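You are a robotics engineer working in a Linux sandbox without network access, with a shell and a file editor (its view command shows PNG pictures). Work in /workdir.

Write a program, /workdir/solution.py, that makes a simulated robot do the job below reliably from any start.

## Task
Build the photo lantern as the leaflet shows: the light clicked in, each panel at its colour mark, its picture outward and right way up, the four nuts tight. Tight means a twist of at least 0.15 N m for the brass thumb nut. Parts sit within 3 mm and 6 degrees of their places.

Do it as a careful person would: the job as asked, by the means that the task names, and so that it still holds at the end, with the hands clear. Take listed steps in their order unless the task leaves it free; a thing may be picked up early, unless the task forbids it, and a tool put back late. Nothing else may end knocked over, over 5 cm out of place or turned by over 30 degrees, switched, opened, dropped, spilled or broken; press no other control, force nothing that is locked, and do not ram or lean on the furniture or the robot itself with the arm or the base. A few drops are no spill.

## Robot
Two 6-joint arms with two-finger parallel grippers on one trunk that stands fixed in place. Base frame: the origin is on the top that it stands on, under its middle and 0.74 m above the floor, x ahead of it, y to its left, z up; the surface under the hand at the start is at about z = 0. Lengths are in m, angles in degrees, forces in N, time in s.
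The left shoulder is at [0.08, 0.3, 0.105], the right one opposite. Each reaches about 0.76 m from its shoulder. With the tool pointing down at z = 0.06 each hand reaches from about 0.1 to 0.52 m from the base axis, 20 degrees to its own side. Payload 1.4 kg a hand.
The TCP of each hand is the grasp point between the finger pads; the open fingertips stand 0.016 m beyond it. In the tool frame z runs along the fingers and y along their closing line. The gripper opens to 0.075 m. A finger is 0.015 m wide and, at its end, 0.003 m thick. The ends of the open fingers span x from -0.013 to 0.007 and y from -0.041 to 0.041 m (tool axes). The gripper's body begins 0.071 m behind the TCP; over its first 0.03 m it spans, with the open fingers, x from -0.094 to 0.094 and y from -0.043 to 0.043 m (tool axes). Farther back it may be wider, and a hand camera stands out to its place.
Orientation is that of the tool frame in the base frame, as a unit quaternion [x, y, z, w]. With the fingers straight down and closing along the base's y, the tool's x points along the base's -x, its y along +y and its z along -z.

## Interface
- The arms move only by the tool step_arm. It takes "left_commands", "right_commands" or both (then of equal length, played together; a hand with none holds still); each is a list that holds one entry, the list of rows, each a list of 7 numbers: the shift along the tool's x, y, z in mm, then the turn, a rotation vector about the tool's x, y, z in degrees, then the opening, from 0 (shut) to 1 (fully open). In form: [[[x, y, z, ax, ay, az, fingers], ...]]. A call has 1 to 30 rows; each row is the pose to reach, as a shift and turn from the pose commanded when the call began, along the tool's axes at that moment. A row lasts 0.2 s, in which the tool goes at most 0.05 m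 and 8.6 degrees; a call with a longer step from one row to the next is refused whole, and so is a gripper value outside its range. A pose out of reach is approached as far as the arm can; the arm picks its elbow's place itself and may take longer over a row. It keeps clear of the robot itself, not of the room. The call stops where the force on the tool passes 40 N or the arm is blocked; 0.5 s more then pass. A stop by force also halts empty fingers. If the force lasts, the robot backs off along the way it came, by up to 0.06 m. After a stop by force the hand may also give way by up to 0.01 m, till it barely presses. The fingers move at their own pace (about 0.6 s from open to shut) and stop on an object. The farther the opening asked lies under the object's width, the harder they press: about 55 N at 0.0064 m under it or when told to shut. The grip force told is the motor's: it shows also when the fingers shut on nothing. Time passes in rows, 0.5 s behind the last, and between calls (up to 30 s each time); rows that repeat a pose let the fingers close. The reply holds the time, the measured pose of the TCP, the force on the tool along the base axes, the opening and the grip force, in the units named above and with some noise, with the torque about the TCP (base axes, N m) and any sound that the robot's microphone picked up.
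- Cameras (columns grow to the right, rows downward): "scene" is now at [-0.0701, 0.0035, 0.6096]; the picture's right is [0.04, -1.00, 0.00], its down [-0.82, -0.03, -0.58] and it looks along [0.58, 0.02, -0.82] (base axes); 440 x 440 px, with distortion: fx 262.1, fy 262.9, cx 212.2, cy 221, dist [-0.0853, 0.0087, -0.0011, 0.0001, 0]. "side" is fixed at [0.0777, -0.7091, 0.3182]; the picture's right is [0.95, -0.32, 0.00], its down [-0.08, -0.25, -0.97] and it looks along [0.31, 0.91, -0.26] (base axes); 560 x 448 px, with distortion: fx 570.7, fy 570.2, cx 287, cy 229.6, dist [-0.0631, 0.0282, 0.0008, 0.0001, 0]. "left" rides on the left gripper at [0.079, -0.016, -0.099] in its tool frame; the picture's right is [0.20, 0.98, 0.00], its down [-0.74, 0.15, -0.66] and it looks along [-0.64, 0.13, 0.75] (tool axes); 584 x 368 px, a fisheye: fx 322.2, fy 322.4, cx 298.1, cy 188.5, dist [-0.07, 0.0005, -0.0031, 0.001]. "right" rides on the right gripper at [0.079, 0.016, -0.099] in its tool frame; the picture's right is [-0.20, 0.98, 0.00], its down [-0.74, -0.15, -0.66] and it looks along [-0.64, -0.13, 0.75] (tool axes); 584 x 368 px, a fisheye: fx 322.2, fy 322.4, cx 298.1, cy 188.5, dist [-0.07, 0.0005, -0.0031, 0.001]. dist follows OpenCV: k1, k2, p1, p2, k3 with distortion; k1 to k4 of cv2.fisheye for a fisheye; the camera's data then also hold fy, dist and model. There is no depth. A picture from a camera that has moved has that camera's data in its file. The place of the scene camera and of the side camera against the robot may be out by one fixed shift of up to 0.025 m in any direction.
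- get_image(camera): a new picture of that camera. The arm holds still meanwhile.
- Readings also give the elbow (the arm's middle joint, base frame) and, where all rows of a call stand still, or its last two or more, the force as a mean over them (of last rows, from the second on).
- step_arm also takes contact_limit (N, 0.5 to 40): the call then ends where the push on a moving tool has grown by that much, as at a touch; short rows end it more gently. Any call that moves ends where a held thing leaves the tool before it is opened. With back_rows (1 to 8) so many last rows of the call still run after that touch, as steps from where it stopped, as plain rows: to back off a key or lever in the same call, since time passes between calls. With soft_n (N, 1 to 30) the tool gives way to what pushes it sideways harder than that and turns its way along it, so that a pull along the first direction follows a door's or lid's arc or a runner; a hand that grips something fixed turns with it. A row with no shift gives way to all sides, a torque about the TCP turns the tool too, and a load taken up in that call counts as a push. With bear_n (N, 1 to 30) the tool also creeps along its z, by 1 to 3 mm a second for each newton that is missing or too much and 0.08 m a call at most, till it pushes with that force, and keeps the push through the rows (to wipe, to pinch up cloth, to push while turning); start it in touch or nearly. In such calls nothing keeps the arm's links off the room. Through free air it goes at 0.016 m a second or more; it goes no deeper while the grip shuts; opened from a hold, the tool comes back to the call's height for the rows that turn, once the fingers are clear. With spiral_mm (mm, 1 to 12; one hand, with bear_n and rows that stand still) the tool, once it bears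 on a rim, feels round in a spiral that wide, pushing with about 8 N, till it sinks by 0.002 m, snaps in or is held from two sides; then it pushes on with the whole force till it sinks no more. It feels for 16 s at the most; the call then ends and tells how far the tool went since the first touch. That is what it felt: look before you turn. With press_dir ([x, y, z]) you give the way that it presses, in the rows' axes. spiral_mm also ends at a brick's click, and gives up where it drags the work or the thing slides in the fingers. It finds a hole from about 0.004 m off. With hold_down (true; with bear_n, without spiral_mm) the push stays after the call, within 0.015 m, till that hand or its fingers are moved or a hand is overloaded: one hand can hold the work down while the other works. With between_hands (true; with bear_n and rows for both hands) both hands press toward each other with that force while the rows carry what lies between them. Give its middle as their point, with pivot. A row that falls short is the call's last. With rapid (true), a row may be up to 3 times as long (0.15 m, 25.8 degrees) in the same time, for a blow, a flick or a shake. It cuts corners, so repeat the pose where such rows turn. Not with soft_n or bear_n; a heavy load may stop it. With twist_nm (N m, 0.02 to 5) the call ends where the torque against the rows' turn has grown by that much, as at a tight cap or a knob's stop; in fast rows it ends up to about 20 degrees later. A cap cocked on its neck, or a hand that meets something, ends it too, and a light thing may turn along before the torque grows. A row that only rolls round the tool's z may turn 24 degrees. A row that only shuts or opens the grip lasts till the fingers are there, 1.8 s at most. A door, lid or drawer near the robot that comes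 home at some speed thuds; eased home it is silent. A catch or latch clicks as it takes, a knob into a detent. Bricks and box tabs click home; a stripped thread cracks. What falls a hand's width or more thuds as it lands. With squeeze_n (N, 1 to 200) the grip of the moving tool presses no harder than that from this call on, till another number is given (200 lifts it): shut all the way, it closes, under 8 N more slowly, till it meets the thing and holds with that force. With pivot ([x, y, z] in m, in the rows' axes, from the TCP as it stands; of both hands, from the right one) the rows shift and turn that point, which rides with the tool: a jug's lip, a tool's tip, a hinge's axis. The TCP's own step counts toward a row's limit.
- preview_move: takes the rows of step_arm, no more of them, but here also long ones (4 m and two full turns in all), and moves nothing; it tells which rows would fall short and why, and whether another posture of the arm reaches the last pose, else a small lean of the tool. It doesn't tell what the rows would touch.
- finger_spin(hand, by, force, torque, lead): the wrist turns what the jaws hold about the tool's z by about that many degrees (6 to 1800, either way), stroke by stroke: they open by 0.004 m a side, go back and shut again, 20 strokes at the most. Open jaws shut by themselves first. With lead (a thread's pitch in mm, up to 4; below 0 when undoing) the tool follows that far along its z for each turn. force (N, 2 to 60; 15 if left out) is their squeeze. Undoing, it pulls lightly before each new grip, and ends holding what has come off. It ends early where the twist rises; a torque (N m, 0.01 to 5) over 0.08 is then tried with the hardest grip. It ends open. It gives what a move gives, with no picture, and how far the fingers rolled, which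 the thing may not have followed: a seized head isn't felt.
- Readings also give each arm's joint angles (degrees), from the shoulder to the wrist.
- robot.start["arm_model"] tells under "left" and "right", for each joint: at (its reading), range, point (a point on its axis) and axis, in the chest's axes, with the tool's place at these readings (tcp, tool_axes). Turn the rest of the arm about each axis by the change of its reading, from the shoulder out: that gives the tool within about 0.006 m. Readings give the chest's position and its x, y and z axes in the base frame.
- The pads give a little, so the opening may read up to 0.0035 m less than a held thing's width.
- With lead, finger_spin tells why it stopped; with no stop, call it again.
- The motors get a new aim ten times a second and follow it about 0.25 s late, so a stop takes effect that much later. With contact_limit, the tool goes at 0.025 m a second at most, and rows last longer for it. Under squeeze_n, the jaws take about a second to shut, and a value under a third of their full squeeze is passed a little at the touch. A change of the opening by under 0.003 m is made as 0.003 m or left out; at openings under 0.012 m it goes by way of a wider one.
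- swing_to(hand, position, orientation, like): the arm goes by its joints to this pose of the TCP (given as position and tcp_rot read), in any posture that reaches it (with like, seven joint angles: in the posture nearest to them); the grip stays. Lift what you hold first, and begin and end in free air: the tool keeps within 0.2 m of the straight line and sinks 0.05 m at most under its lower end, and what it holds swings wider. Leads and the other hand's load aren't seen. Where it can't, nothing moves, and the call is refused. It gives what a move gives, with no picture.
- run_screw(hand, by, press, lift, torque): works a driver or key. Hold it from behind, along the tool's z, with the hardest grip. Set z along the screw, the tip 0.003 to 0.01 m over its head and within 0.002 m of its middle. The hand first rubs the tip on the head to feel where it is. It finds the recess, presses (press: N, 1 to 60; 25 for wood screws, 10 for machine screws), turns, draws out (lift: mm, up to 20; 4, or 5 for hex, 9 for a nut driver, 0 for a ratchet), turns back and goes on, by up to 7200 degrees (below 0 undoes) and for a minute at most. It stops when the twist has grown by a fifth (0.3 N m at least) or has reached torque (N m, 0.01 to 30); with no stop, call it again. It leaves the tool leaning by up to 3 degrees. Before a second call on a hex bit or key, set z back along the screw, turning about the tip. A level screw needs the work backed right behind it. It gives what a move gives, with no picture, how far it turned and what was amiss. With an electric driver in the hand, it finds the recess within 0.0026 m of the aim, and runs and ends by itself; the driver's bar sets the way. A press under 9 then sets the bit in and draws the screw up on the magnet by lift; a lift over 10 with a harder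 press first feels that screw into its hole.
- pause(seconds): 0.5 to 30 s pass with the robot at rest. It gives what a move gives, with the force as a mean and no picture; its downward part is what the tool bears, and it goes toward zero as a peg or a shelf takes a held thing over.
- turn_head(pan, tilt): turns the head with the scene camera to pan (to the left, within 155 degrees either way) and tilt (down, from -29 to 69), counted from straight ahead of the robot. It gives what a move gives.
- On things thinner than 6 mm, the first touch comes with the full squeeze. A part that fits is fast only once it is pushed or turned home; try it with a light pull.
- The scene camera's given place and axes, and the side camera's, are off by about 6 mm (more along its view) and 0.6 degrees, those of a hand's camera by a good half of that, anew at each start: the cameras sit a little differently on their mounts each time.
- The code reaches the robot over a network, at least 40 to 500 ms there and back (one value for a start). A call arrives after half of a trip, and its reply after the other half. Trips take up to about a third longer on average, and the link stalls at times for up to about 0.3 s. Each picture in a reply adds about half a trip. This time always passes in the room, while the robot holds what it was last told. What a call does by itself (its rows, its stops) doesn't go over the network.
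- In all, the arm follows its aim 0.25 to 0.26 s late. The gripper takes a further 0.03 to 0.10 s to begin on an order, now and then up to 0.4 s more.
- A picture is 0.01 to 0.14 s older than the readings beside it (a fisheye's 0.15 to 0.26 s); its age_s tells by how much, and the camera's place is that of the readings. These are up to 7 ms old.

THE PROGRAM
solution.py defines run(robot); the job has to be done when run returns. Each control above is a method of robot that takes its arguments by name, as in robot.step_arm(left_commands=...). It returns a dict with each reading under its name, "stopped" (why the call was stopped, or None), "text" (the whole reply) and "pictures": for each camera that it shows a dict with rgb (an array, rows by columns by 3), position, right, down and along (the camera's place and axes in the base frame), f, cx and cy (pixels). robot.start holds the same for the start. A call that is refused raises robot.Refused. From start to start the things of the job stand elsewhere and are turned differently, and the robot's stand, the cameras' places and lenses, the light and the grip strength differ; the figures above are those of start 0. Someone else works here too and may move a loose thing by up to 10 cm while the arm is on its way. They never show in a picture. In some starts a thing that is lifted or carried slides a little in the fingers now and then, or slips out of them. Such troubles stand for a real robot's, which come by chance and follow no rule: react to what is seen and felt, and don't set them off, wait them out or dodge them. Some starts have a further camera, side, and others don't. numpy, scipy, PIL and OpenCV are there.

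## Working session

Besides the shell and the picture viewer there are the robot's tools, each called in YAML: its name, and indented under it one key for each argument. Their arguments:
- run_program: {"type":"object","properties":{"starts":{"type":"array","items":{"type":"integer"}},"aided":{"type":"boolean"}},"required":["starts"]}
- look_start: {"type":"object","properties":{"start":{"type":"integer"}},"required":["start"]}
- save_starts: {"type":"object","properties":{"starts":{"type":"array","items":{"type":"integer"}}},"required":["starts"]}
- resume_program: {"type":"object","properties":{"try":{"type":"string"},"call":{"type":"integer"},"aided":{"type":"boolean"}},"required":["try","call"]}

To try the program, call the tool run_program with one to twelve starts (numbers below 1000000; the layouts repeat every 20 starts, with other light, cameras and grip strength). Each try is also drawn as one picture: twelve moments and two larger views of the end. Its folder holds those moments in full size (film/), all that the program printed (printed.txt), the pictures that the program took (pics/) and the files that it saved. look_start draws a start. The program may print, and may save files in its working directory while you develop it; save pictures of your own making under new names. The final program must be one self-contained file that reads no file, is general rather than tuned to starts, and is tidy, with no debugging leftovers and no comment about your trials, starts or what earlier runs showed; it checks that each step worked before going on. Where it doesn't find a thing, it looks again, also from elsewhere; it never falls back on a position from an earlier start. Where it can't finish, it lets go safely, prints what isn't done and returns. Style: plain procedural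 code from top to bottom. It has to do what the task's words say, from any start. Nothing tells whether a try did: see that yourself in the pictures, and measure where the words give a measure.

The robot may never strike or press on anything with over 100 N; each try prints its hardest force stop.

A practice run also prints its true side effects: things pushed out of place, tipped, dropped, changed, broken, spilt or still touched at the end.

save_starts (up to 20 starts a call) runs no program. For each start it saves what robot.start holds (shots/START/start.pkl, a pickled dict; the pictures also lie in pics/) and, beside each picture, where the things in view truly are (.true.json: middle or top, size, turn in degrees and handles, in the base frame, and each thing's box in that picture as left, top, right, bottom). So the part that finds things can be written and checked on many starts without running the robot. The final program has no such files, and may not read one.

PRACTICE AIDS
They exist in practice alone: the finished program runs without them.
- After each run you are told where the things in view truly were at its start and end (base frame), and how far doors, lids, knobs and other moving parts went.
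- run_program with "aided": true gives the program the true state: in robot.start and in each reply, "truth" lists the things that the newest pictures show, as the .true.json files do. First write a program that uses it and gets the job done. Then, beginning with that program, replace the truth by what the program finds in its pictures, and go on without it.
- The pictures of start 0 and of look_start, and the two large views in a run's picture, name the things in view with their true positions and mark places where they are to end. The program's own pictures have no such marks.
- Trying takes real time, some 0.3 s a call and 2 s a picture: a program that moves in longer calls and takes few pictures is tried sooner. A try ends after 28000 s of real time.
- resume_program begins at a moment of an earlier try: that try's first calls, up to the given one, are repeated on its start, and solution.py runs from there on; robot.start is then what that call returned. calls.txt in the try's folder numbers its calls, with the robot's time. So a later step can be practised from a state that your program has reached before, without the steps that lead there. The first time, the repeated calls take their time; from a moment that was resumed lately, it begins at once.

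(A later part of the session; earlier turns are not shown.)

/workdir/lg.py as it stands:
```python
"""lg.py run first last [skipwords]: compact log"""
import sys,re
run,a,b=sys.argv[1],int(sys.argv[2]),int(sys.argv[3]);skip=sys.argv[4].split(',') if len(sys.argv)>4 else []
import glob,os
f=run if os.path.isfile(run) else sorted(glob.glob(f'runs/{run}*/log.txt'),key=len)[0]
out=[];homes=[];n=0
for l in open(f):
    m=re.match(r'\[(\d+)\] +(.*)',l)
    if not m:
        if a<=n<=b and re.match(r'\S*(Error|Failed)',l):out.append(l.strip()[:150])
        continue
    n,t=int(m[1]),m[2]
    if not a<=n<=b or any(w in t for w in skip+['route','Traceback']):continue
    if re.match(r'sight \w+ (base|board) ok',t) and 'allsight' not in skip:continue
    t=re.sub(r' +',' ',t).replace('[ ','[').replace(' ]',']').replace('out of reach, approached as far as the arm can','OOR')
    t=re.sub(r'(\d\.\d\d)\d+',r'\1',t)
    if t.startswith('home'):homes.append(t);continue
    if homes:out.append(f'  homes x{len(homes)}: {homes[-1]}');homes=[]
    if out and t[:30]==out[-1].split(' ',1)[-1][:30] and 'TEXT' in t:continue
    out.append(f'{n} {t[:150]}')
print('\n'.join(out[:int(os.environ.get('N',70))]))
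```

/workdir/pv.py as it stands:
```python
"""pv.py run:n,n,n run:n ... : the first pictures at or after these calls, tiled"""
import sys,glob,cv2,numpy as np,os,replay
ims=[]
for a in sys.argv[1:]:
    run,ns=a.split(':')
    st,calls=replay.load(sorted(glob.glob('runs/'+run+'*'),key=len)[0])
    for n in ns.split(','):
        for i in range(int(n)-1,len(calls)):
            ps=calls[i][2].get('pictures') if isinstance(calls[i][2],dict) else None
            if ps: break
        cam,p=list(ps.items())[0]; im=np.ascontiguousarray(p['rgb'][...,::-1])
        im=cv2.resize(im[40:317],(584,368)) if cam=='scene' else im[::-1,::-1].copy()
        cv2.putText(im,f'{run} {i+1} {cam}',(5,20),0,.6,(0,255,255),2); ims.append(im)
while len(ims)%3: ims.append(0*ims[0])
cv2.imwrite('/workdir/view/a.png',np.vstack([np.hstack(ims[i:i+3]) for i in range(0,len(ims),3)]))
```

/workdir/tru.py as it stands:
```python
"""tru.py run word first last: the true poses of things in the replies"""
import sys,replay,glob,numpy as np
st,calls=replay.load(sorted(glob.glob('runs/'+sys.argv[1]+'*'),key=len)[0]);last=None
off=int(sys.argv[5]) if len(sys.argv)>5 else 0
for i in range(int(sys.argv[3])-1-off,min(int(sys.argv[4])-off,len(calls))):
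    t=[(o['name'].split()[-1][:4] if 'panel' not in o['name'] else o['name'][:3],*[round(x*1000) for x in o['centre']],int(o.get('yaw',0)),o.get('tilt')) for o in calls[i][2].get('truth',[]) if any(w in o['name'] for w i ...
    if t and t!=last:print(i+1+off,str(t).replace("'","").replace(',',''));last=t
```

View /workdir/view/a.png

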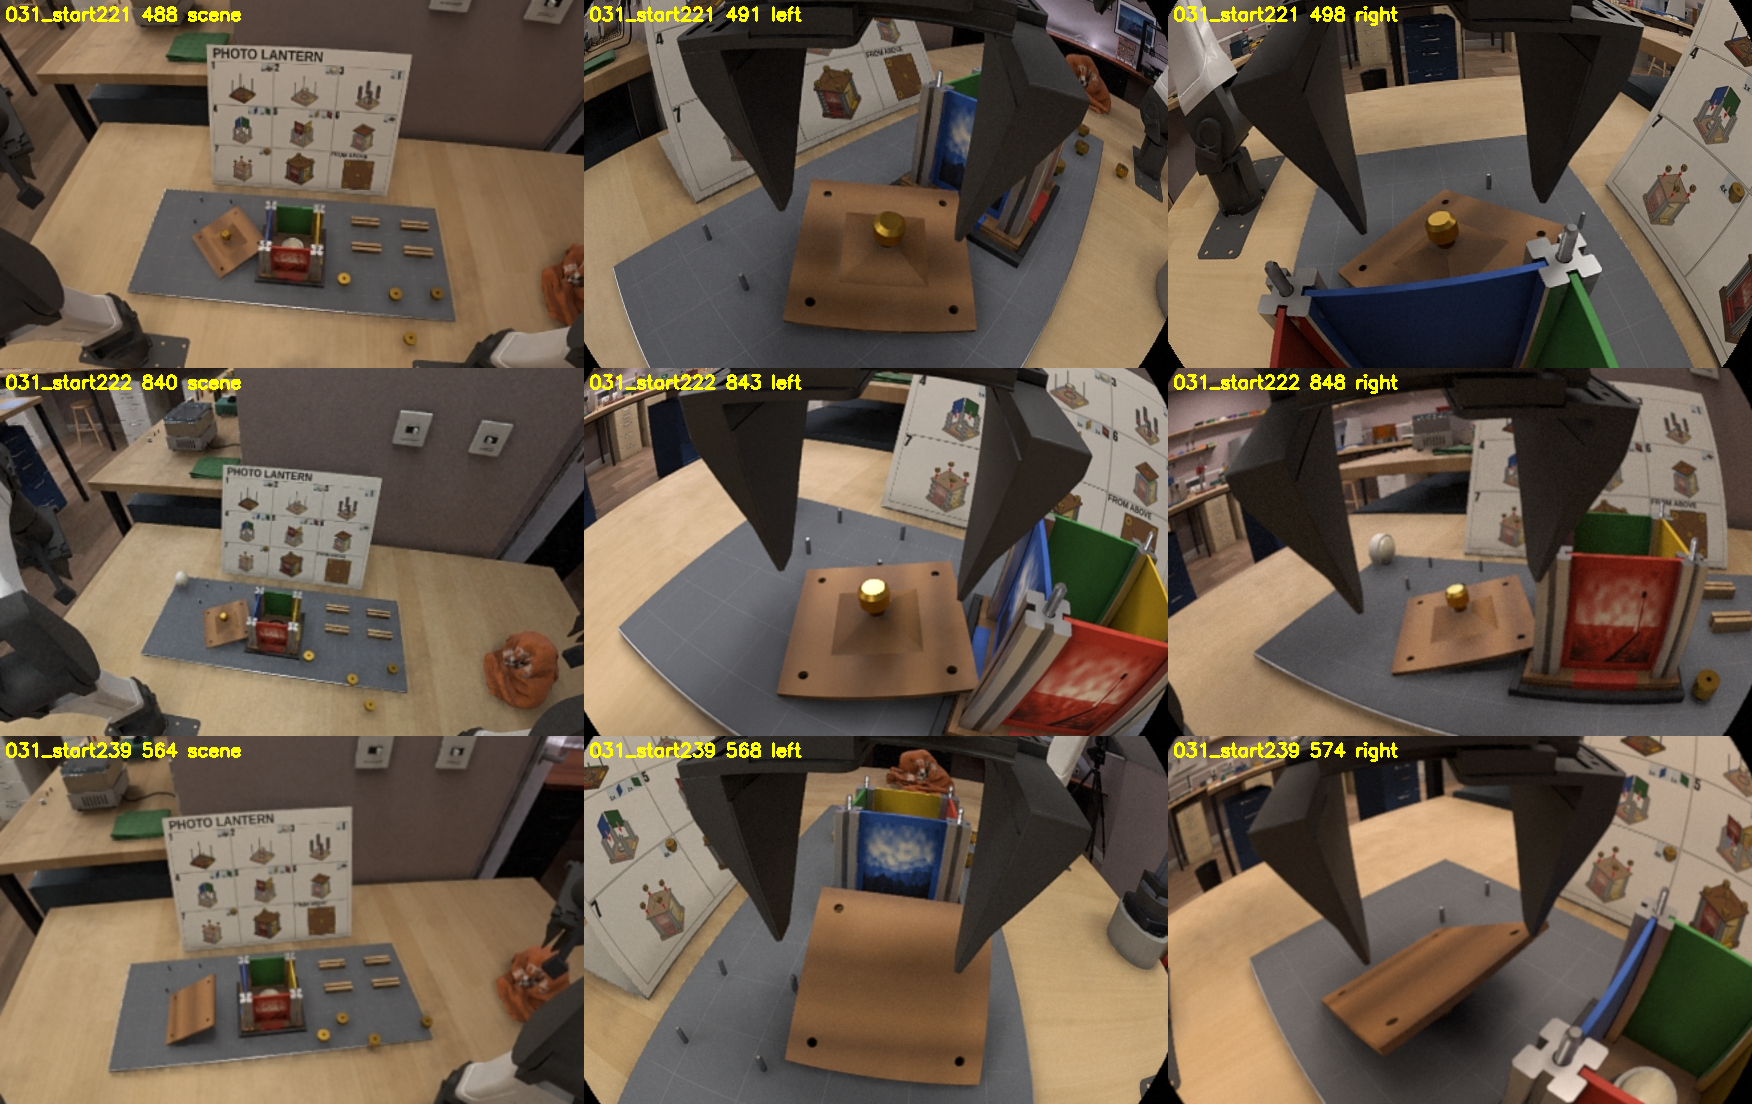

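```bash
cd /workdir && N=60 python3 lg.py 031_start222 54 260 "retake,CHECKP,route,home,board,base,spots nut,spots roof,scene,watch" | cut -c1-170; python3 tru.py 031_start222 light 54 330 | head -30
```

```text
56 DROP light [89.76 -11.23 117.38 -2.29 -3.95 -6.59]
57 TEXT ['heard: thud']
59 FAILED dropped
59 LOST light
62 spots light [[118.6, -44.7, 1.6], [-224.8, 272.2, 1.1]]
65 inspect light 11 0.0 [0.8 0.75 0.74 0.]
65 sight l light ok 0.80 47 z2=20.6 [1.4 -15.2 -0.5 12. 0.4 0.1]
65 sight l light ok 0.76 45 z2=12.8 [2.1 -14.8 -1. 12.2 1. 0.]
65 grip light 1.0 left fingers [-0.09 -0.43 -0.9] [-7.61 0. 13.97]
68 sight l light ok 0.54 32 z2=0.7 [0.6 -0.1 1.2 0.3 0.1 -0.]
68 sight l light ok 0.53 31 z2=0.5 [0.7 -0.1 1.2 0.4 0.2 -0.]
72 sight l light ok 0.52 30 z2=0.5 [-0.2 -0. 0.4 0.1 -0.2 0.]
72 sight l light ok 0.57 33 z2=0.8 [0.1 -0.2 0.4 0.1 -0.4 -0.]
72 arrived [-0.81 -1.39 1.52 0.01 0.03 0.06]
73 held at [0.18 0.46 6.59] gap 42.4 [0.04 -0. 0.]
77 sight l light BAD 0.43 20 z2=1.2 [-1. -0. -0.1 1.3 0.2 0.6]
77 sight l light ok 0.58 28 z2=2.1 [-2.8 0.4 0.3 1.6 0.1 0.6]
77 MOVED light [-2.82 0.39 0.32 1.62 0.08 0.64]
77 sight l light ok 0.54 26 z2=0.4 [-0.7 0.2 0.2 0.1 -0. 0.]
79 touch down [-0.87 0.02 2.08 -0.22 -0.28 -0.02] [0.8 1.3 2.9]
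85 inspect light 5 0.0 [0.87 0.79 0.52 0.]
85 sight l light ok 0.87 41 z2=4.3 [0.9 3.8 7.5 -1.8 0.1 0.1]
85 sight l light ok 0.85 40 z2=3.6 [1.3 3.8 7.8 -1.8 0.4 -0.]
85 grip light 1.0 left fingers [0.01 -0.41 -0.91] [-7.67 -0. 16.72]
88 sight l light BAD 0.29 19 z2=0.6 [-0.9 1.4 -0.1 -0.1 -0. -0.]
88 sight l light BAD 0.32 21 z2=0.3 [-0.8 1.4 0. -0. -0.2 -0.]
88 FAILED the light wasn't where it had been
91 inspect light 0 0.5 [0.5 0. 0. 0.]
93 NO VIEW right ['light']
96 spots light [[-224.8, 274.2, 1.1]]
99 inspect light 0 0.0 [0. 0. 0. 0.]
106 inspect light 0 0.0 [0. 0. 0. 0.]
112 spots light [[-222.9, 282.2, 1.1]]
113 spots light [[-226.8, 272.2, 1.0]]
117 spots light [[19.3, -99.4, 2.1], [-27.5, -50.7, 1.9], [209.9, 313.3, 1.7], [64.2, -65.7, 1.4], [144.8, 218.9, 1.4]]
121 inspect light 0 0.0 [0. 0. 0. 0.]
127 inspect light 0 0.0 [0. 0. 0. 0.]
130 inspect light 0 0.0 [0. 0. 0. 0.]
136 inspect light 0 0.0 [0. 0. 0. 0.]
141 spots light 
146 spots light [[164.3, 448.2, 1.3]]
151 inspect light 0 0.0 [0. 0. 0. 0.]
153 NO VIEW right ['light']
156 spots light 
161 spots light 
166 spots light [[146.5, 239.8, 1.2]]
169 inspect light 0 0.0 [0. 0. 0. 0.]
175 inspect light 0 0.0 [0. 0. 0. 0.]
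180 spots light 
183 spots light 
188 spots light [[-226.8, 272.2, 1.1]]
188 FAILED the light wasn't found
189 spots light [[-226.8, 272.2, 1.1]]
192 inspect light 0 0.0 [0. 0. 0. 0.]
199 inspect light 0 0.0 [0. 0. 0. 0.]
205 spots light [[-222.9, 274.2, 1.1]]
206 spots light [[-218.9, 284.2, 1.1]]
209 inspect light 0 0.0 [0. 0. 0. 0.]
216 inspect light 0 0.0 [0. 0. 0. 0.]
219 spots light [[17.1, -101.6, 2.1], [-27.8, -49.2, 2.0], [209.8, 311.2, 1.8], [155.6, 233.3, 1.4], [62.0, -67.9, 1.4]]
54 [(ligh 434 73 46 -170 0)]
55 [(ligh 434 73 47 -170 0)]
56 [(ligh 420 69 129 -177 4)]
57 [(ligh 435 32 32 167 90)]
74 [(ligh 435 32 57 167 90)]
75 [(ligh 435 32 58 167 90)]
76 [(ligh 449 368 54 -180 90)]
78 [(ligh 451 371 36 -179 91)]
79 [(ligh 449 370 32 -178 90)]
81 [(ligh 445 370 32 -178 90)]
```

```bash
cd /workdir && cat src/hold.py
```

```text
# ---------------------------------------------------------------- picking up and fitting in

PAD, TIP = np.array([-2.0, 0.0, 7.5]), np.array([0, 0, FINGER_PROFILE[0, 0]])
# Heights over an opening: to carry a part there, and to line it up.
CARRY, HOVER = 22.0, 3.5
# How far a part may have slid in the fingers, along the tool's axes, and the base in its frame.
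SLIDE = np.array([7.0, 0.3, 7.0, 0.5, 7.0, 0.5])
BASE_PLAY = np.array([0.5, 0.5, 0.03, 0.03, 0.03, 0.4])
GROUND = ("board", "room")
# Bearings of a hand's fingers against that of its arm, the best first.
ASIDE = np.array([0, 20, -20, 40, -40, 60, -60, 80, -80, 100, -100])
# The hands and poses with which the part now in work was gripped; a new attempt prefers others.
tried = []


def grip(point, yaw, lean):
    """The tool's pose, in a part's frame, with its pads at point."""
    return pose(point, facing(yaw, lean)) @ pose(-PAD)


def short_of(name, G, distance):
    """The tool's pose so far short of a grip: above it, or straight back from a fallen part."""
    T = place_of(name) @ G
    return T @ pose((0, 0, -distance)) if things[name].get("fallen") else lifted(T, distance)


def askew(name, G):
    """The room that a part with flat faces needs between fingers that don't lie square to them."""
    return 10 * KINDS[kind_of(name)]["flat"] * np.sqrt(max(1 - np.max(G[:3, 1] ** 2), 0))


def ease_at(hand, stops, gap, around, close, least):
    """How easily a hand takes some poses: 1 with ample reach and room. It gives up once that is under least."""
    score, joints = 1.0, []
    for T in stops:
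        q, margin = reach(hand, T)
        joints.append(q)
        score = min(score, margin / 5)
        if score <= least:
            return score
    for q in joints:
        score = min(score, clearance(hand, q, gap, around, close, False) / 9)
        if score <= least:
            break
    return score


def clear_of_robot(hand, name, G):
    """Whether the robot lets a hand come to a grip, give or take a little; it is asked for things close to it."""
    kind = KINDS[kind_of(name)]
    if holder(name) or (inv(from_robot()) @ place_of(name))[0, 3] > 240:
        return True
    for each in HANDS:
        rest(each, 40)
    stops = [reach(hand, pose((x, y, 0)) @ short_of(name, G, rise))[0]
             for rise in (kind["rise"], 0) for x, y in ring(0, 0, 6, 4)]
    way = np.linspace(arms[hand]["aim"], stops[0], 22)
    aims = np.clip([*way, *stops], *arms[hand]["limits"].T)
    return max(falls_short(hand, aims, kind["width"] + kind["spare"]), default=0) < len(way)


def choose_grip(name, options, fall, close, least=0.25):
    """The first of the options (hand, grip, goal) with reach, room and a view at both ends, or else the best."""
    start, around, kind = place_of(name), fixtures(), KINDS[kind_of(name)]
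    best, at_start = (least, None), {}
    for hand, G, goal in options:
        room = (kind["width"] + min(kind["spare"], 12) + askew(name, G), around, (name, *close), best[0])
        key = (hand, G.tobytes())
        if key not in at_start:
            stops = [short_of(name, G, kind["rise"] * k) for k in (0, 1, 0.5)]
            score = ease_at(hand, stops, *room)
            if score > best[0]:
                score = min(score, 0.3 + len(in_view(hand, reach(hand, stops[1])[0], name)) / 50)
            repeats = sum(hand == used and np.abs(difference(stops[0], T)).max() < 14 for used, T in tried)
            at_start[key] = score, 0.6 ** repeats
        score, freshness = at_start[key]
        if score * freshness > best[0]:
            score = min(score, ease_at(hand, [lifted(goal @ G, fall * k) for k in (0, 1, 0.5)], *room))
        if score * freshness > best[0] and not clear_of_robot(hand, name, G):
            at_start[key] = 0, 0
        elif score * freshness > best[0]:
            best = (score * freshness, (hand, G, goal))
            if best[0] >= 1:
                break
    if best[1] is None:
        raise Failed("no way was found to hold the %s" % name)
    tried.append((best[1][0], start @ best[1][1]))
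    log("grip", name, best[0], best[1][0], "fingers", (start @ best[1][1])[:3, 2], best[1][1][:3, 3])  #DBG
    return best[1]


def take_hold(hand, name, point):
    """Notes a thing as held at its point: the pads centre it and square it to themselves."""
    kind = KINDS[kind_of(name)]
    things[name]["width"] = min(arms[hand]["gap"], kind["width"])
    if not holder(name):
        things[name]["start"] = place_of(name)
    X = inv(tool(hand)) @ place_of(name)
    across = X[1, :3]
    if name in POSTS and arms[hand]["gap"] > 25:
        squared = unit(np.sign(across) * (1, 1, 0))
    elif kind["flat"]:
        k = (np.abs(across) / kind["shape"]["points"].max(0)).argmax()
        squared = np.eye(3)[k] * np.sign(across[k])
    else:
        squared = unit(across * (1, 1, 0))
    R = X[:3, :3] @ swing(squared, across)
    log("   held at", carry(X, point), "gap", arms[hand]["gap"], np.degrees(np.cross(squared, across)))  #DBG
    T = pose(carry(X, point) * (1, 0, 1), R) @ pose(-np.array(point))
    put(name, T, along_axes(T, (1.5, 0.25, 1.5, 0.4, 1.5, 0.4 if kind["flat"] else 1.5)), hand, middle=point)


def pick(hand, name, G):
    """Grips a thing, looking at it from a little way off and again between the fingers.

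    Then it is lifted, or else the other hand, which held it, lets go."""
    kind, giver = KINDS[kind_of(name)], holder(name)
    width, rise, doubt = kind["width"], kind["rise"], doubt_of(name, kind["doubt"])
    narrow = width + kind["spare"] + askew(name, G)
    if not giver:
        rest(other(hand), 40 * (place_of(name)[1, 3] * SIDE_OF[hand] < 0))
    above = need(hand, short_of(name, G, rise), reach(hand, place_of(name) @ G)[0])
    around = obstacles(hand)
    wide = [gap for gap in (OPEN, (OPEN + narrow) / 2) if clearance(hand, above, gap, around, [name]) > 10]
    travel(hand, above, (wide + [narrow])[0])
    loosen(name, doubt)
    if not observe([hand], name, doubt=doubt * 9):
        raise Failed("the %s wasn't where it had been" % name)
    for tolerance in (2.4, 3.2, 4.0):
        glide(hand, short_of(name, G, rise), jaws=narrow)
        glide(hand, short_of(name, G, rise * 0.45), 7)
        learn_sag(hand, 0.7)
        glide(hand, place_of(name) @ G, 5)
        learn_sag(hand, 0.3)
        loosen(name, doubt / 9)
        if sight([look(hand)], name, doubt * 4) == 0:
            break
        log("   arrived", difference(place_of(name) @ G, tool(hand)))  #DBG
        if np.linalg.norm(difference(place_of(name) @ G, tool(hand))[:3]) < tolerance:
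            set_jaws(hand, 0)
            if max(width - 4.5, 0.4) < arms[hand]["gap"] < (narrow - 4 if things[name].get("fallen") else width + 1.5):
                take_hold(hand, name, carry(G, PAD))
                if giver:
                    set_jaws(giver, narrow)
                    glide(giver, tool(giver) @ pose((0, 0, -rise)), 7)
                else:
                    draw_off(hand, 28)
                return check_hold(name)
            log("   bad gap", arms[hand]["gap"])  #DBG
            set_jaws(hand, narrow)
            break
    glide(hand, short_of(name, G, rise), 8)
    raise Failed("the %s wasn't gripped" % name)


def holding(name, T):
    """The tool's pose that puts the held thing at T."""
    return T @ inv(in_holder(name))


def check_hold(name):
    gap, width = arms[holder(name)]["gap"], things[name]["width"]
    if gap < max(width - 3, width / 2):
        raise Failed("the %s left the fingers" % name)


def measure_held(name, others=()):
    """Looks with both cameras at how the held thing lies in the fingers, and at the things it is to meet."""
    hand = holder(name)
    check_hold(name)
    loosen(name, doubt_of(name, SLIDE / 7))
    if not observe((hand, other(hand)), name, *others, doubt=doubt_of(name, SLIDE)):
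        raise Failed("the %s isn't seen in the fingers" % name)


def bring(name, goal, height, others, later=()):
    """Takes the held thing to a height over its goal, and has the other hand watch it there."""
    hand = holder(name)
    if np.linalg.norm(off_goal(name, goal)[:2]) < 12:
        draw_off(hand, max(height + CARRY - off_goal(name, goal)[2], 1))
        with suppress(Failed):
            glide(hand, holding(name, lifted(goal, height + CARRY)), 7)
    else:
        travel(hand, holding(name, lifted(goal, height + CARRY)))
    check_hold(name)
    later = [*later, *(need(hand, holding(name, lifted(goal, z))) for z in (height / 2, 0))]
    go_and_watch(other(hand), goal[:3, 3] + (0, 0, height + 10), [name, *others], later)
    measure_held(name, [thing for thing in others if thing != "base"])


def ramp_to(hand, q, gain):
    """Comes down to q the same way each time, so that friction leaves the same lag, and learns that lag."""
    arm = arms[hand]
    rise = jacobian(hand, q)[2]
    ways = np.where(np.abs(rise) > 0.4, np.sign(rise), 1)
    aim = q + arm["sag"] - ways * FRICTION
    aims = [aim + ways * (0.8, 1, 1, 0.9, 0.9, 0.9) * k for k in (1, 1, 1, 0.75, 0.5, 0.25, 0, 0, 0)]
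    arm["goal"] = q
    play(hand, in_rows(hand, arm["aim"], np.clip(aims, arm["limits"][:, 0] + 0.2, arm["limits"][:, 1] - 0.2)))
    arm["sag"] += gain * np.clip(q - arm["q"], -0.8, 0.8)


def off_goal(name, T, point=(0, 0, 0)):
    return carry(place_of(name), point) - carry(T, point)


def depth_in(name, T, point=(0, 0, 0)):
    """How far a point of the held thing is down in the opening at T; 0 if it is beside it."""
    off = off_goal(name, T, point)
    log("   depth", off, arms[holder(name)]["force"])  #DBG
    return -off[2] if np.hypot(off[0], off[1]) < 4 else 0.0


def sink(name, goal, points, tolerance, depth, others=()):
    """Brings points of the held thing just over their places at goal(), and lowers it by the shoulder alone.

    The other joints stay stuck where they are, so the thing comes down where it was measured.
    Returns how far it went in."""
    hand = holder(name)
    arm = arms[hand]
    points = np.array(points, float)
    shoulder = np.eye(6)[1]
    for n in range(18):
        q = need(hand, holding(name, goal()))
        shoulder_up = shoulder / jacobian(hand, q, carry(in_holder(name), points[0]))[2, 1]
        ramp_to(hand, q + shoulder_up * (HOVER + 2 * (n < 2)), max(0.8 / (1 + 0.4 * n), 0.25))
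        if n == 1:
            measure_held(name, others)
        down = tool_at(hand, arm["q"] + shoulder * (q - arm["q"])) @ in_holder(name)
        miss = (carry(down, points) - carry(goal(), points)) @ goal()[:3, :2]
        log("   home", n, miss.ravel(), "z", off_goal(name, goal(), points[0])[2].round(1))  #DBG
        if n > 1 and (np.abs(miss) < np.array(tolerance) * (1 + n / 16)).all():
            break
    way = shoulder_up * (off_goal(name, goal(), points[0])[2] + depth)
    arm["goal"] = arm["q"] - way
    play(hand, [arm["aim"] - way * k for k in (0.2, 0.4, 0.6, 0.8, 1, 1)])
    return depth_in(name, goal(), points[0])


def wiggle(name, T, size, spin, pivot=(0, 0, 0)):
    """Circles the held thing's aim round T, so that it can fall into a hole that it stands on."""
    hand = holder(name)
    path = [arms[hand]["goal"]]
    for k in range(25):
        r, a = min(1, (k + 1) / 8, (24 - k) / 5), k * np.pi / 4
        shake = pose(r * np.multiply(size, (np.cos(a), np.sin(a), 0)), turn(r * spin * np.sin(0.7 * a)))
        path.append(need(hand, holding(name, T @ pose(pivot) @ shake @ pose(-np.array(pivot))), path[-1]))
    follow(hand, path[1:])
    loosen("base", BASE_PLAY)


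def enter(name, goal, points, tolerance, depth, enough, others=()):
    """Sinks the held thing into the opening at goal(); after a miss it feels round, and later aims a little aside.

    A soft arm that presses on a rim slides off its aim, which the next search allows for."""
    slide = np.zeros(2)
    for attempt, aside in enumerate([(0, 0), (0, 0), *ring(0, 0, 1.8, 5)]):
        if sink(name, lambda: pose((*aside, 0)) @ goal(), points, tolerance, depth, others) > enough:
            return
        centre = pose((*aside - slide, -depth)) @ goal()
        wiggle(name, centre, 2.5 + attempt / 4, 1.5)
        if depth_in(name, goal(), points[0]) > enough:
            return
        slide = np.clip(off_goal(name, centre)[:2], -3, 3)
        glide(holder(name), holding(name, lifted(goal(), 9)))
    raise Failed("the %s didn't go in" % name)


def lower(name, T):
    """Lowers a held thing, which is guided, to T; wiggles it where it hangs."""
    hand = holder(name)
    stuck = 0
    while off_goal(name, T)[2] > 1.2 + 2.5 * stuck:
        if stuck == 4:
            raise Failed("the %s stuck on its way down" % name)
        level = max(off_goal(name, T)[2] - (18 if stuck else 32), 0)
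        glide(hand, holding(name, lifted(T, level - 2.5)), 7)
        if off_goal(name, T)[2] - level > (3 if level else 1.2):
            stuck += 1
            wiggle(name, lifted(T, max(off_goal(name, T)[2] - 6, -3)), 1 + stuck / 2, 1.0 + stuck)
        log("   lower", level, difference(place_of(name), T), arms[hand]["force"], stuck)  #DBG


def press(hand, tip, force, rows=6):
    """Leans the joints' aims off their places so that a point of the tool pushes straight down with force."""
    arm = arms[hand]
    torques = np.degrees(jacobian(hand, arm["q"], tip)[2]) * -force / 1000
    aim = np.clip(arm["q"] + arm["sag"] + torques / STIFFNESS, arm["limits"][:, 0] + 0.2, arm["limits"][:, 1] - 0.2)
    arm["goal"] = arm["q"].copy()
    play(hand, in_rows(hand, arm["aim"], np.linspace(arm["aim"], aim, rows + 1)[1:]))


def ease(hand):
    """Takes the aims back to where the joints are, so that the hand pushes on nothing."""
    arm = arms[hand]
    arm["goal"] = arm["q"].copy()
    play(hand, in_rows(hand, arm["aim"], np.linspace(arm["aim"], arm["q"] + arm["sag"], 4)[1:]))


def resting(name, R, spot):
    """The pose, with the axes R, in which a part touches the ground at spot."""
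    shape = KINDS[kind_of(name)]["shape"]
    return pose(spot - (*(R @ shape["centre"])[:2], (shape["points"] @ R[2]).min()), R)


def touch_down(name, goal):
    """Takes the held part to its goal on the mat, going on downward till it must have touched."""
    hand = holder(name)
    travel(hand, holding(name, lifted(goal, 25)))
    check_hold(name)
    observe([hand], name, doubt=doubt_of(name, SLIDE))
    glide(hand, holding(name, lifted(goal, 7)), 6)
    learn_sag(hand, 1.0)
    glide(hand, holding(name, lifted(goal, -4)), 2.5)
    log("   touch down", difference(place_of(name), goal), arms[hand]["force"])  #DBG


def let_go(name, sigma, rise, spare=10.0):
    """Opens the fingers a little and draws them off upward."""
    hand = holder(name)
    ease(hand)
    put(name, place_of(name), sigma)
    loosen("base", BASE_PLAY)
    set_jaws(hand, things[name]["width"] + spare)
    draw_off(hand, rise)


def free_spots(name, hand):
    """The places on the mat, on a hand's own side and if possible near it, with the most room round them."""
    around = all_but(fixtures(), name, "board", *BOUNDS)
    size = things[name]["shape"]["radius"]
    found = []
    for xs, ys in (((-55, -25, -80), (185, 150, 220, 255, 285)), ((10, 115), (120, 290, 60, 0, 205))):
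        spots = [np.array([x, y * SIDE_OF[hand], MAT_TOP]) for x in xs for y in ys]
        room = [min(65, *(distance(carry(inv(T), [spot + (0, 0, 10)]), shape) - size for shape, T in around))
                for spot in spots]
        found += [spots[k] for k in np.argsort(-np.array(room), kind="stable") if room[k] > 12 - size / 5]
    return found[:3]


def tipping_grips(name, change):
    """Ways to take a round part and set it on a free spot with its top tipped upward by change.

    A hand leans farthest both ways when it faces well aside of its arm, so that is how the part is set down."""
    start, kind = place_of(name), KINDS[kind_of(name)]
    options = []
    for hand in nearest_hands(start[:3, 3]):
        if 25 < tilt_of(start) < 155:
            yaws = [(heading(way * start[:3, 2]), way) for way in (-1, 1)]
        else:
            yaws = [(yaw, way) for yaw in bearing(hand, start[:3, 3]) + ASIDE for way in ((-1, 1) if change else (1,))]
        for spot, (yaw, way) in product(free_spots(name, hand), yaws):
            for last in [8 + way * 44] if change > 45 else (22, 10, 32, 0, -12, 42, 54, -26):
                first, point = last - way * change, np.array([0, 0, kind["grip"]])
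                R = start[:3, :3].T @ facing(yaw, first)
                for lean in (first, last):
                    up = R @ facing(0, lean)[2]
                    point += up * max(13.3 + lean / 40 - point @ up + (kind["shape"]["points"] @ up).min(), 0)
                options += [(hand, pose(point, R) @ pose(-PAD),
                             resting(name, facing(bearing(hand, spot) + off, last) @ R.T, spot))
                            for off in (65, -65, 80, -80) + (30, -30) * (change <= 45)]
    return options


def put_down(name, goals=()):
    """Sets the held part on the mat, at a goal or else just as it is held, lets go, and looks how it lies."""
    spots = free_spots(name, holder(name))
    for goal in [*goals, *(resting(name, place_of(name)[:3, :3], spot) for spot in spots)]:
        with suppress(Failed):
            touch_down(name, goal)
            break
    else:
        raise Failed("the %s couldn't be set down" % name)
    let_go(name, (2, 2, 1, 1, 1, 1), KINDS[kind_of(name)]["rise"], 14)
    middle = carry(place_of(name), things[name]["shape"]["centre"])
    yaw = heading(place_of(name)[:3, 2 if 25 < tilt_of(goal) < 155 else 0])
    if not inspect(name, ways_to_lie(kind_of(name), *middle[:2], yaw)):
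        raise Failed("the %s isn't where it was set down" % name)


def shove(name):
    """Pushes a part out into the open with the shut fingers, and finds it again; False if there is no way to."""
    start, shape, around = place_of(name), things[name]["shape"], fixtures()
    others = {key: part for key, part in around.items() if key != name}
    middle, points = carry(start, shape["centre"]), carry(start, shape["points"])
    aims = [aim for aim in middle + np.outer((-3, 1, 5), (0, 0, 1)) if room_at([aim + (0, 0, 2)], name) < 0]
    best = (0.2, None)
    for way in [turn(yaw)[:, 0] for yaw in range(0, 360, 20)]:
        swept = [points + way * far + (x, y, 3) for far in (10, 25, 45) for x, y in ring(0, 0, far / 4, 6)]
        if min(room_at(np.vstack(swept), key) for key in others) < 0:
            continue
        for aim, hand, lean, aside in product(aims, nearest_hands(middle), (15, 35, 50), (0, 40, -40, 80, -80)):
            back = next(far for far in range(0, 100, 2) if room_at([aim - way * far], name) > 7)
            T = pose(aim - way * back, facing(bearing(hand, aim) + aside, lean)) @ pose(-TIP)
            stops = [lifted(T, 35), T, pose(way * 35) @ T]
            score = ease_at(hand, stops[:2], 0, around, (name,), best[0]) if best[0] < 1 else 0
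            if score > best[0]:
                score = min(score, ease_at(hand, stops[2:], 0, others, (), best[0]))
                best = max(best, (score, (hand, inv(start) @ stops)), key=lambda pair: pair[0])
    log("shove", name, best[0], best[1] and (best[1][0], (start @ best[1][1])[1:, :3, 3]))  #DBG
    if best[1] is None:
        return False
    hand, stops = best[1]
    rest(other(hand), 40)
    travel(hand, start @ stops[0], 0)
    observe([hand], name, doubt=doubt_of(name, KINDS[kind_of(name)]["doubt"]))
    for T in place_of(name) @ stops:
        glide(hand, T, 4)
    del things[name]
    draw_off(hand, 50)
    set_jaws(hand, OPEN)
    locate(name, False)
    return True


def stray_grip(name, options, fall):
    """Chooses among the options() for a part that lies astray; while none of them is good, it is pushed clear."""
    for _ in range(2):
        with suppress(Failed):
            return choose_grip(name, options(), fall, GROUND, 0.45)
        if not shove(name):
            break
    return choose_grip(name, options(), fall, GROUND)


def set_aside(name):
    """Tips a part upward by up to a quarter turn, or else lays it where it can be taken better."""
    tilt = tilt_of(place_of(name))
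    try:
        changes_of_tilt = [tilt - 90 * (tilt > 135) - short for short in (6, 14) if tilt > 25]
        options = [option for change in changes_of_tilt for option in tipping_grips(name, change)]
        hand, G, goal = choose_grip(name, options, 25, GROUND, 0.65)
    except Failed:
        hand, G, goal = stray_grip(name, lambda: tipping_grips(name, 0), 25)
    things[name].pop("goal", None)
    pick(hand, name, G)
    put_down(name, [goal @ pose(R=turn(rvec(G @ in_holder(name))[2]))])


def take(name, grips_for, fall, close):
    """Picks a part up, unless it is held so already, with one of the grips (hand, grip, goal) for the way it stands.

    One that has fallen over or stands out of reach is first set aside."""
    if holder(name):
        if "goal" in things[name]:
            return
        put_down(name)
    for attempt in range(6):
        start = place_of(name)
        try:
            least = 0.7 if name in NUTS and not attempt else 0.25
            hand, G, goal = choose_grip(name, grips_for(start) if tilt_of(start) < 25 else [], fall, close, least)
        except Failed:
            set_aside(name)
            continue
        things[name]["goal"] = goal
        return pick(hand, name, G)
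    raise Failed("the %s couldn't be stood upright" % name)
```

```bash
cd /workdir && python3 pv.py 031_start222:65,85,88,91,96,117 031_start227:73,88,110 ; N=45 python3 lg.py 031_start227 64 330 "retake,CHECKP,route,home,board,spots nut,spots roof,scene,watch,spots light,inspect light 0 0.0" | cut -c1-170; python3 tru.py 031_start227 light,base 60 600 | head -30
```

```text
65 DROP light [122.09 -59.25 167.55 -5.99 -7.18 0.26]
66 TEXT ['heard: thud']
68 FAILED dropped
68 LOST light
88 inspect light 1 0.59 [0.67 0.6 0.54 0.]
88 sight l light ok 0.67 28 z2=5.1 [7.2 -3. 1.6 -0.1 0.1 0.]
88 sight l light ok 0.77 30 z2=3.7 [6.9 -3.6 2.4 0.6 3.7 0.]
88 grip light 0.48 left fingers [0.16 -0.06 -0.98] [3.11 1.1 -1.26]
91 sight l light ok 0.73 32 z2=2.6 [-0.9 -1.6 1.8 0. 0.1 -0.]
91 sight l light ok 0.75 33 z2=2.2 [-1. -1.6 1.9 0. 0.2 -0.]
95 sight l light ok 0.55 23 z2=1.9 [-0.6 -0.1 1.1 -0. 0.1 -0.]
95 sight l light ok 0.55 23 z2=1.5 [-0.7 -0.1 1.1 -0. 0.2 -0.]
95 arrived [-0.16 0.2 -0.85 0.02 0.12 0.01]
96 held at [-1.34 0.37 8.38] gap 42.2 [0.07 0.02 0.]
101 sight l light ok 0.73 27 z2=1.4 [-1.2 -0.4 0.8 -0.3 1.2 -0.1]
101 sight l light ok 0.70 26 z2=0.2 [-0.9 -0.5 0.5 -0.5 1.8 -0.2]
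103 touch down [-0.77 -0.95 3.31 -0.03 0.28 -0.04] [-0.3 1.5 9.1]
110 inspect light 1 0.0 [0.75 0. 0. 0.]
110 sight l light ok 0.75 36 z2=0.9 [1.2 -1.7 0.9 0. -0. -0.]
110 sight l light ok 0.75 36 z2=0.4 [1.1 -2.1 1.4 0.5 -0.3 -0.]
110 grip light 1.0 left fingers [0.72 -0.17 -0.67] [6.73 1.56 1.27]
113 sight l light ok 0.59 37 z2=1.2 [1.3 -0.4 -0. 0.2 -0.4 -0.]
113 sight l light ok 0.67 42 z2=2.1 [1.4 -0.4 -0.2 0.4 -1. 0.]
115 TEXT ["left hand OOR: row 2 (row 2: the arm would meet the robot's body; short by 0.00 m and 0.0 degrees)"]
116 took up aim [0. 0.02 0.01 -0.06 -0. -0.01]
116 FAILED the left arm was stopped: out of reach
117 preview left hand would fall short: row 1, 2, 3, 4, 5 (row 1: the arm would meet the robot's body; short by 0.00 m and 3.0 degrees; no clear posture r
118 preview left hand would fall short: row 6, 7, 8 (row 6: the arm would meet the robot's body; short by 0.00 m and 0.0 degrees; no clear posture reaches
119 preview left hand would fall short: row 9, 10 (row 9: the arm would meet the robot's body; short by 0.01 m and 0.0 degrees; no clear posture reaches t
120 preview left hand would fall short: row 12, 13 (row 12: the arm would meet the robot's body; short by 0.01 m and 0.0 degrees; no clear posture reaches
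121 preview left hand would fall short: row 6, 7, 8 (row 6: the arm would meet the robot's body; short by 0.01 m and 3.0 degrees; no clear posture reaches
122 preview left hand would fall short: row 9, 10, 11 (row 9: the arm would meet the robot's body; short by 0.00 m and 0.0 degrees; no clear posture reach
123 preview left hand would fall short: row 12, 13 (row 12: the arm would meet the robot's body; short by 0.01 m and 0.0 degrees; no clear posture reaches
124 preview left hand would fall short: row 14, 15 (row 14: the arm would meet the robot's body; short by 0.01 m and 0.0 degrees; no clear posture reaches
125 preview left hand would fall short: row 13, 14 (row 13: the arm would meet the robot's body; short by 0.01 m and 2.0 degrees; no clear posture reaches
126 preview left hand would fall short: row 14, 15, 16 (row 14: the arm would meet the robot's body; short by 0.00 m and 0.0 degrees; no clear posture rea
129 inspect light 0 0.58 [0.58 0. 0. 0.]
136 inspect light 0 0.62 [0.63 0. 0. 0.]
145 inspect light 1 0.0 [0.72 0. 0. 0.]
145 sight l light ok 0.72 34 z2=0.8 [-0.2 -0.1 0.9 0. -0. -0.]
145 sight l light ok 0.72 34 z2=0.2 [-0.5 0.1 1.3 0.1 -0.5 -0.]
145 grip light 1.0 left fingers [0.74 0.09 -0.67] [6.86 -0.81 1.27]
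148 sight l light BAD 0.45 28 z2=0.6 [1.4 -0.5 -0.2 0. -0.2 -0.]
148 sight l light ok 0.56 35 z2=2.3 [1.2 -0.3 -0.3 -0.3 -1. 0.]
148 MOVED light [1.15 -0.31 -0.3 -0.27 -1.04 0.]
60 [(ligh 452 -28 23 108 0) (base 333 30 68 -90 0)]
62 [(ligh 453 -28 23 108 0) (base 333 30 68 -90 0)]
63 [(ligh 450 -26 45 108 1) (base 333 30 68 -90 0)]
65 [(ligh 453 -25 178 108 9) (base 333 30 68 -90 0)]
66 [(ligh 419 8 23 -8 172) (base 333 30 68 -90 0)]
67 [(ligh 419 7 23 -8 177) (base 333 30 68 -90 0)]
83 [(ligh 419 7 23 -8 177)]
86 [(ligh 419 7 23 -8 177) (base 333 30 68 -90 0)]
97 [(ligh 418 9 47 -8 177) (base 333 30 68 -90 0)]
99 [(ligh 255 182 42 44 177) (base 333 30 68 -90 0)]
102 [(ligh 252 177 25 44 178) (base 333 30 68 -90 0)]
103 [(ligh 251 178 23 44 178) (base 333 30 68 -90 0)]
105 [(ligh 250 178 23 44 180) (base 333 30 68 -90 0)]
140 [(ligh 250 178 23 44 180)]
144 [(ligh 250 178 23 44 180) (base 333 30 68 -90 0)]
179 [(ligh 249 177 23 44 179) (base 333 30 68 -90 0)]
180 [(ligh 248 178 49 44 179) (base 333 30 68 -90 0)]
182 [(ligh 254 181 63 -20 98) (base 333 30 68 -90 0)]
185 [(ligh 254 182 38 -18 101) (base 333 30 68 -90 0)]
186 [(ligh 255 182 32 -19 101) (base 333 30 68 -90 0)]
187 [(ligh 255 182 33 -19 101) (base 333 30 68 -90 0)]
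188 [(ligh 259 176 32 -23 90) (base 333 30 68 -90 0)]
205 [(ligh 259 177 59 -23 90) (base 333 30 68 -90 0)]
207 [(ligh 257 180 57 -91 90) (base 333 30 68 -90 0)]
209 [(ligh 257 180 38 -92 90) (base 333 30 68 -90 0)]
210 [(ligh 258 179 32 -92 90) (base 333 30 68 -90 0)]
240 [(ligh 258 179 32 -92 90)]
244 [(ligh 258 179 32 -92 90) (base 333 30 68 -90 0)]
257 [(ligh 258 179 32 -92 90)]
261 [(ligh 258 179 32 -92 90) (base 333 30 68 -90 0)]
```

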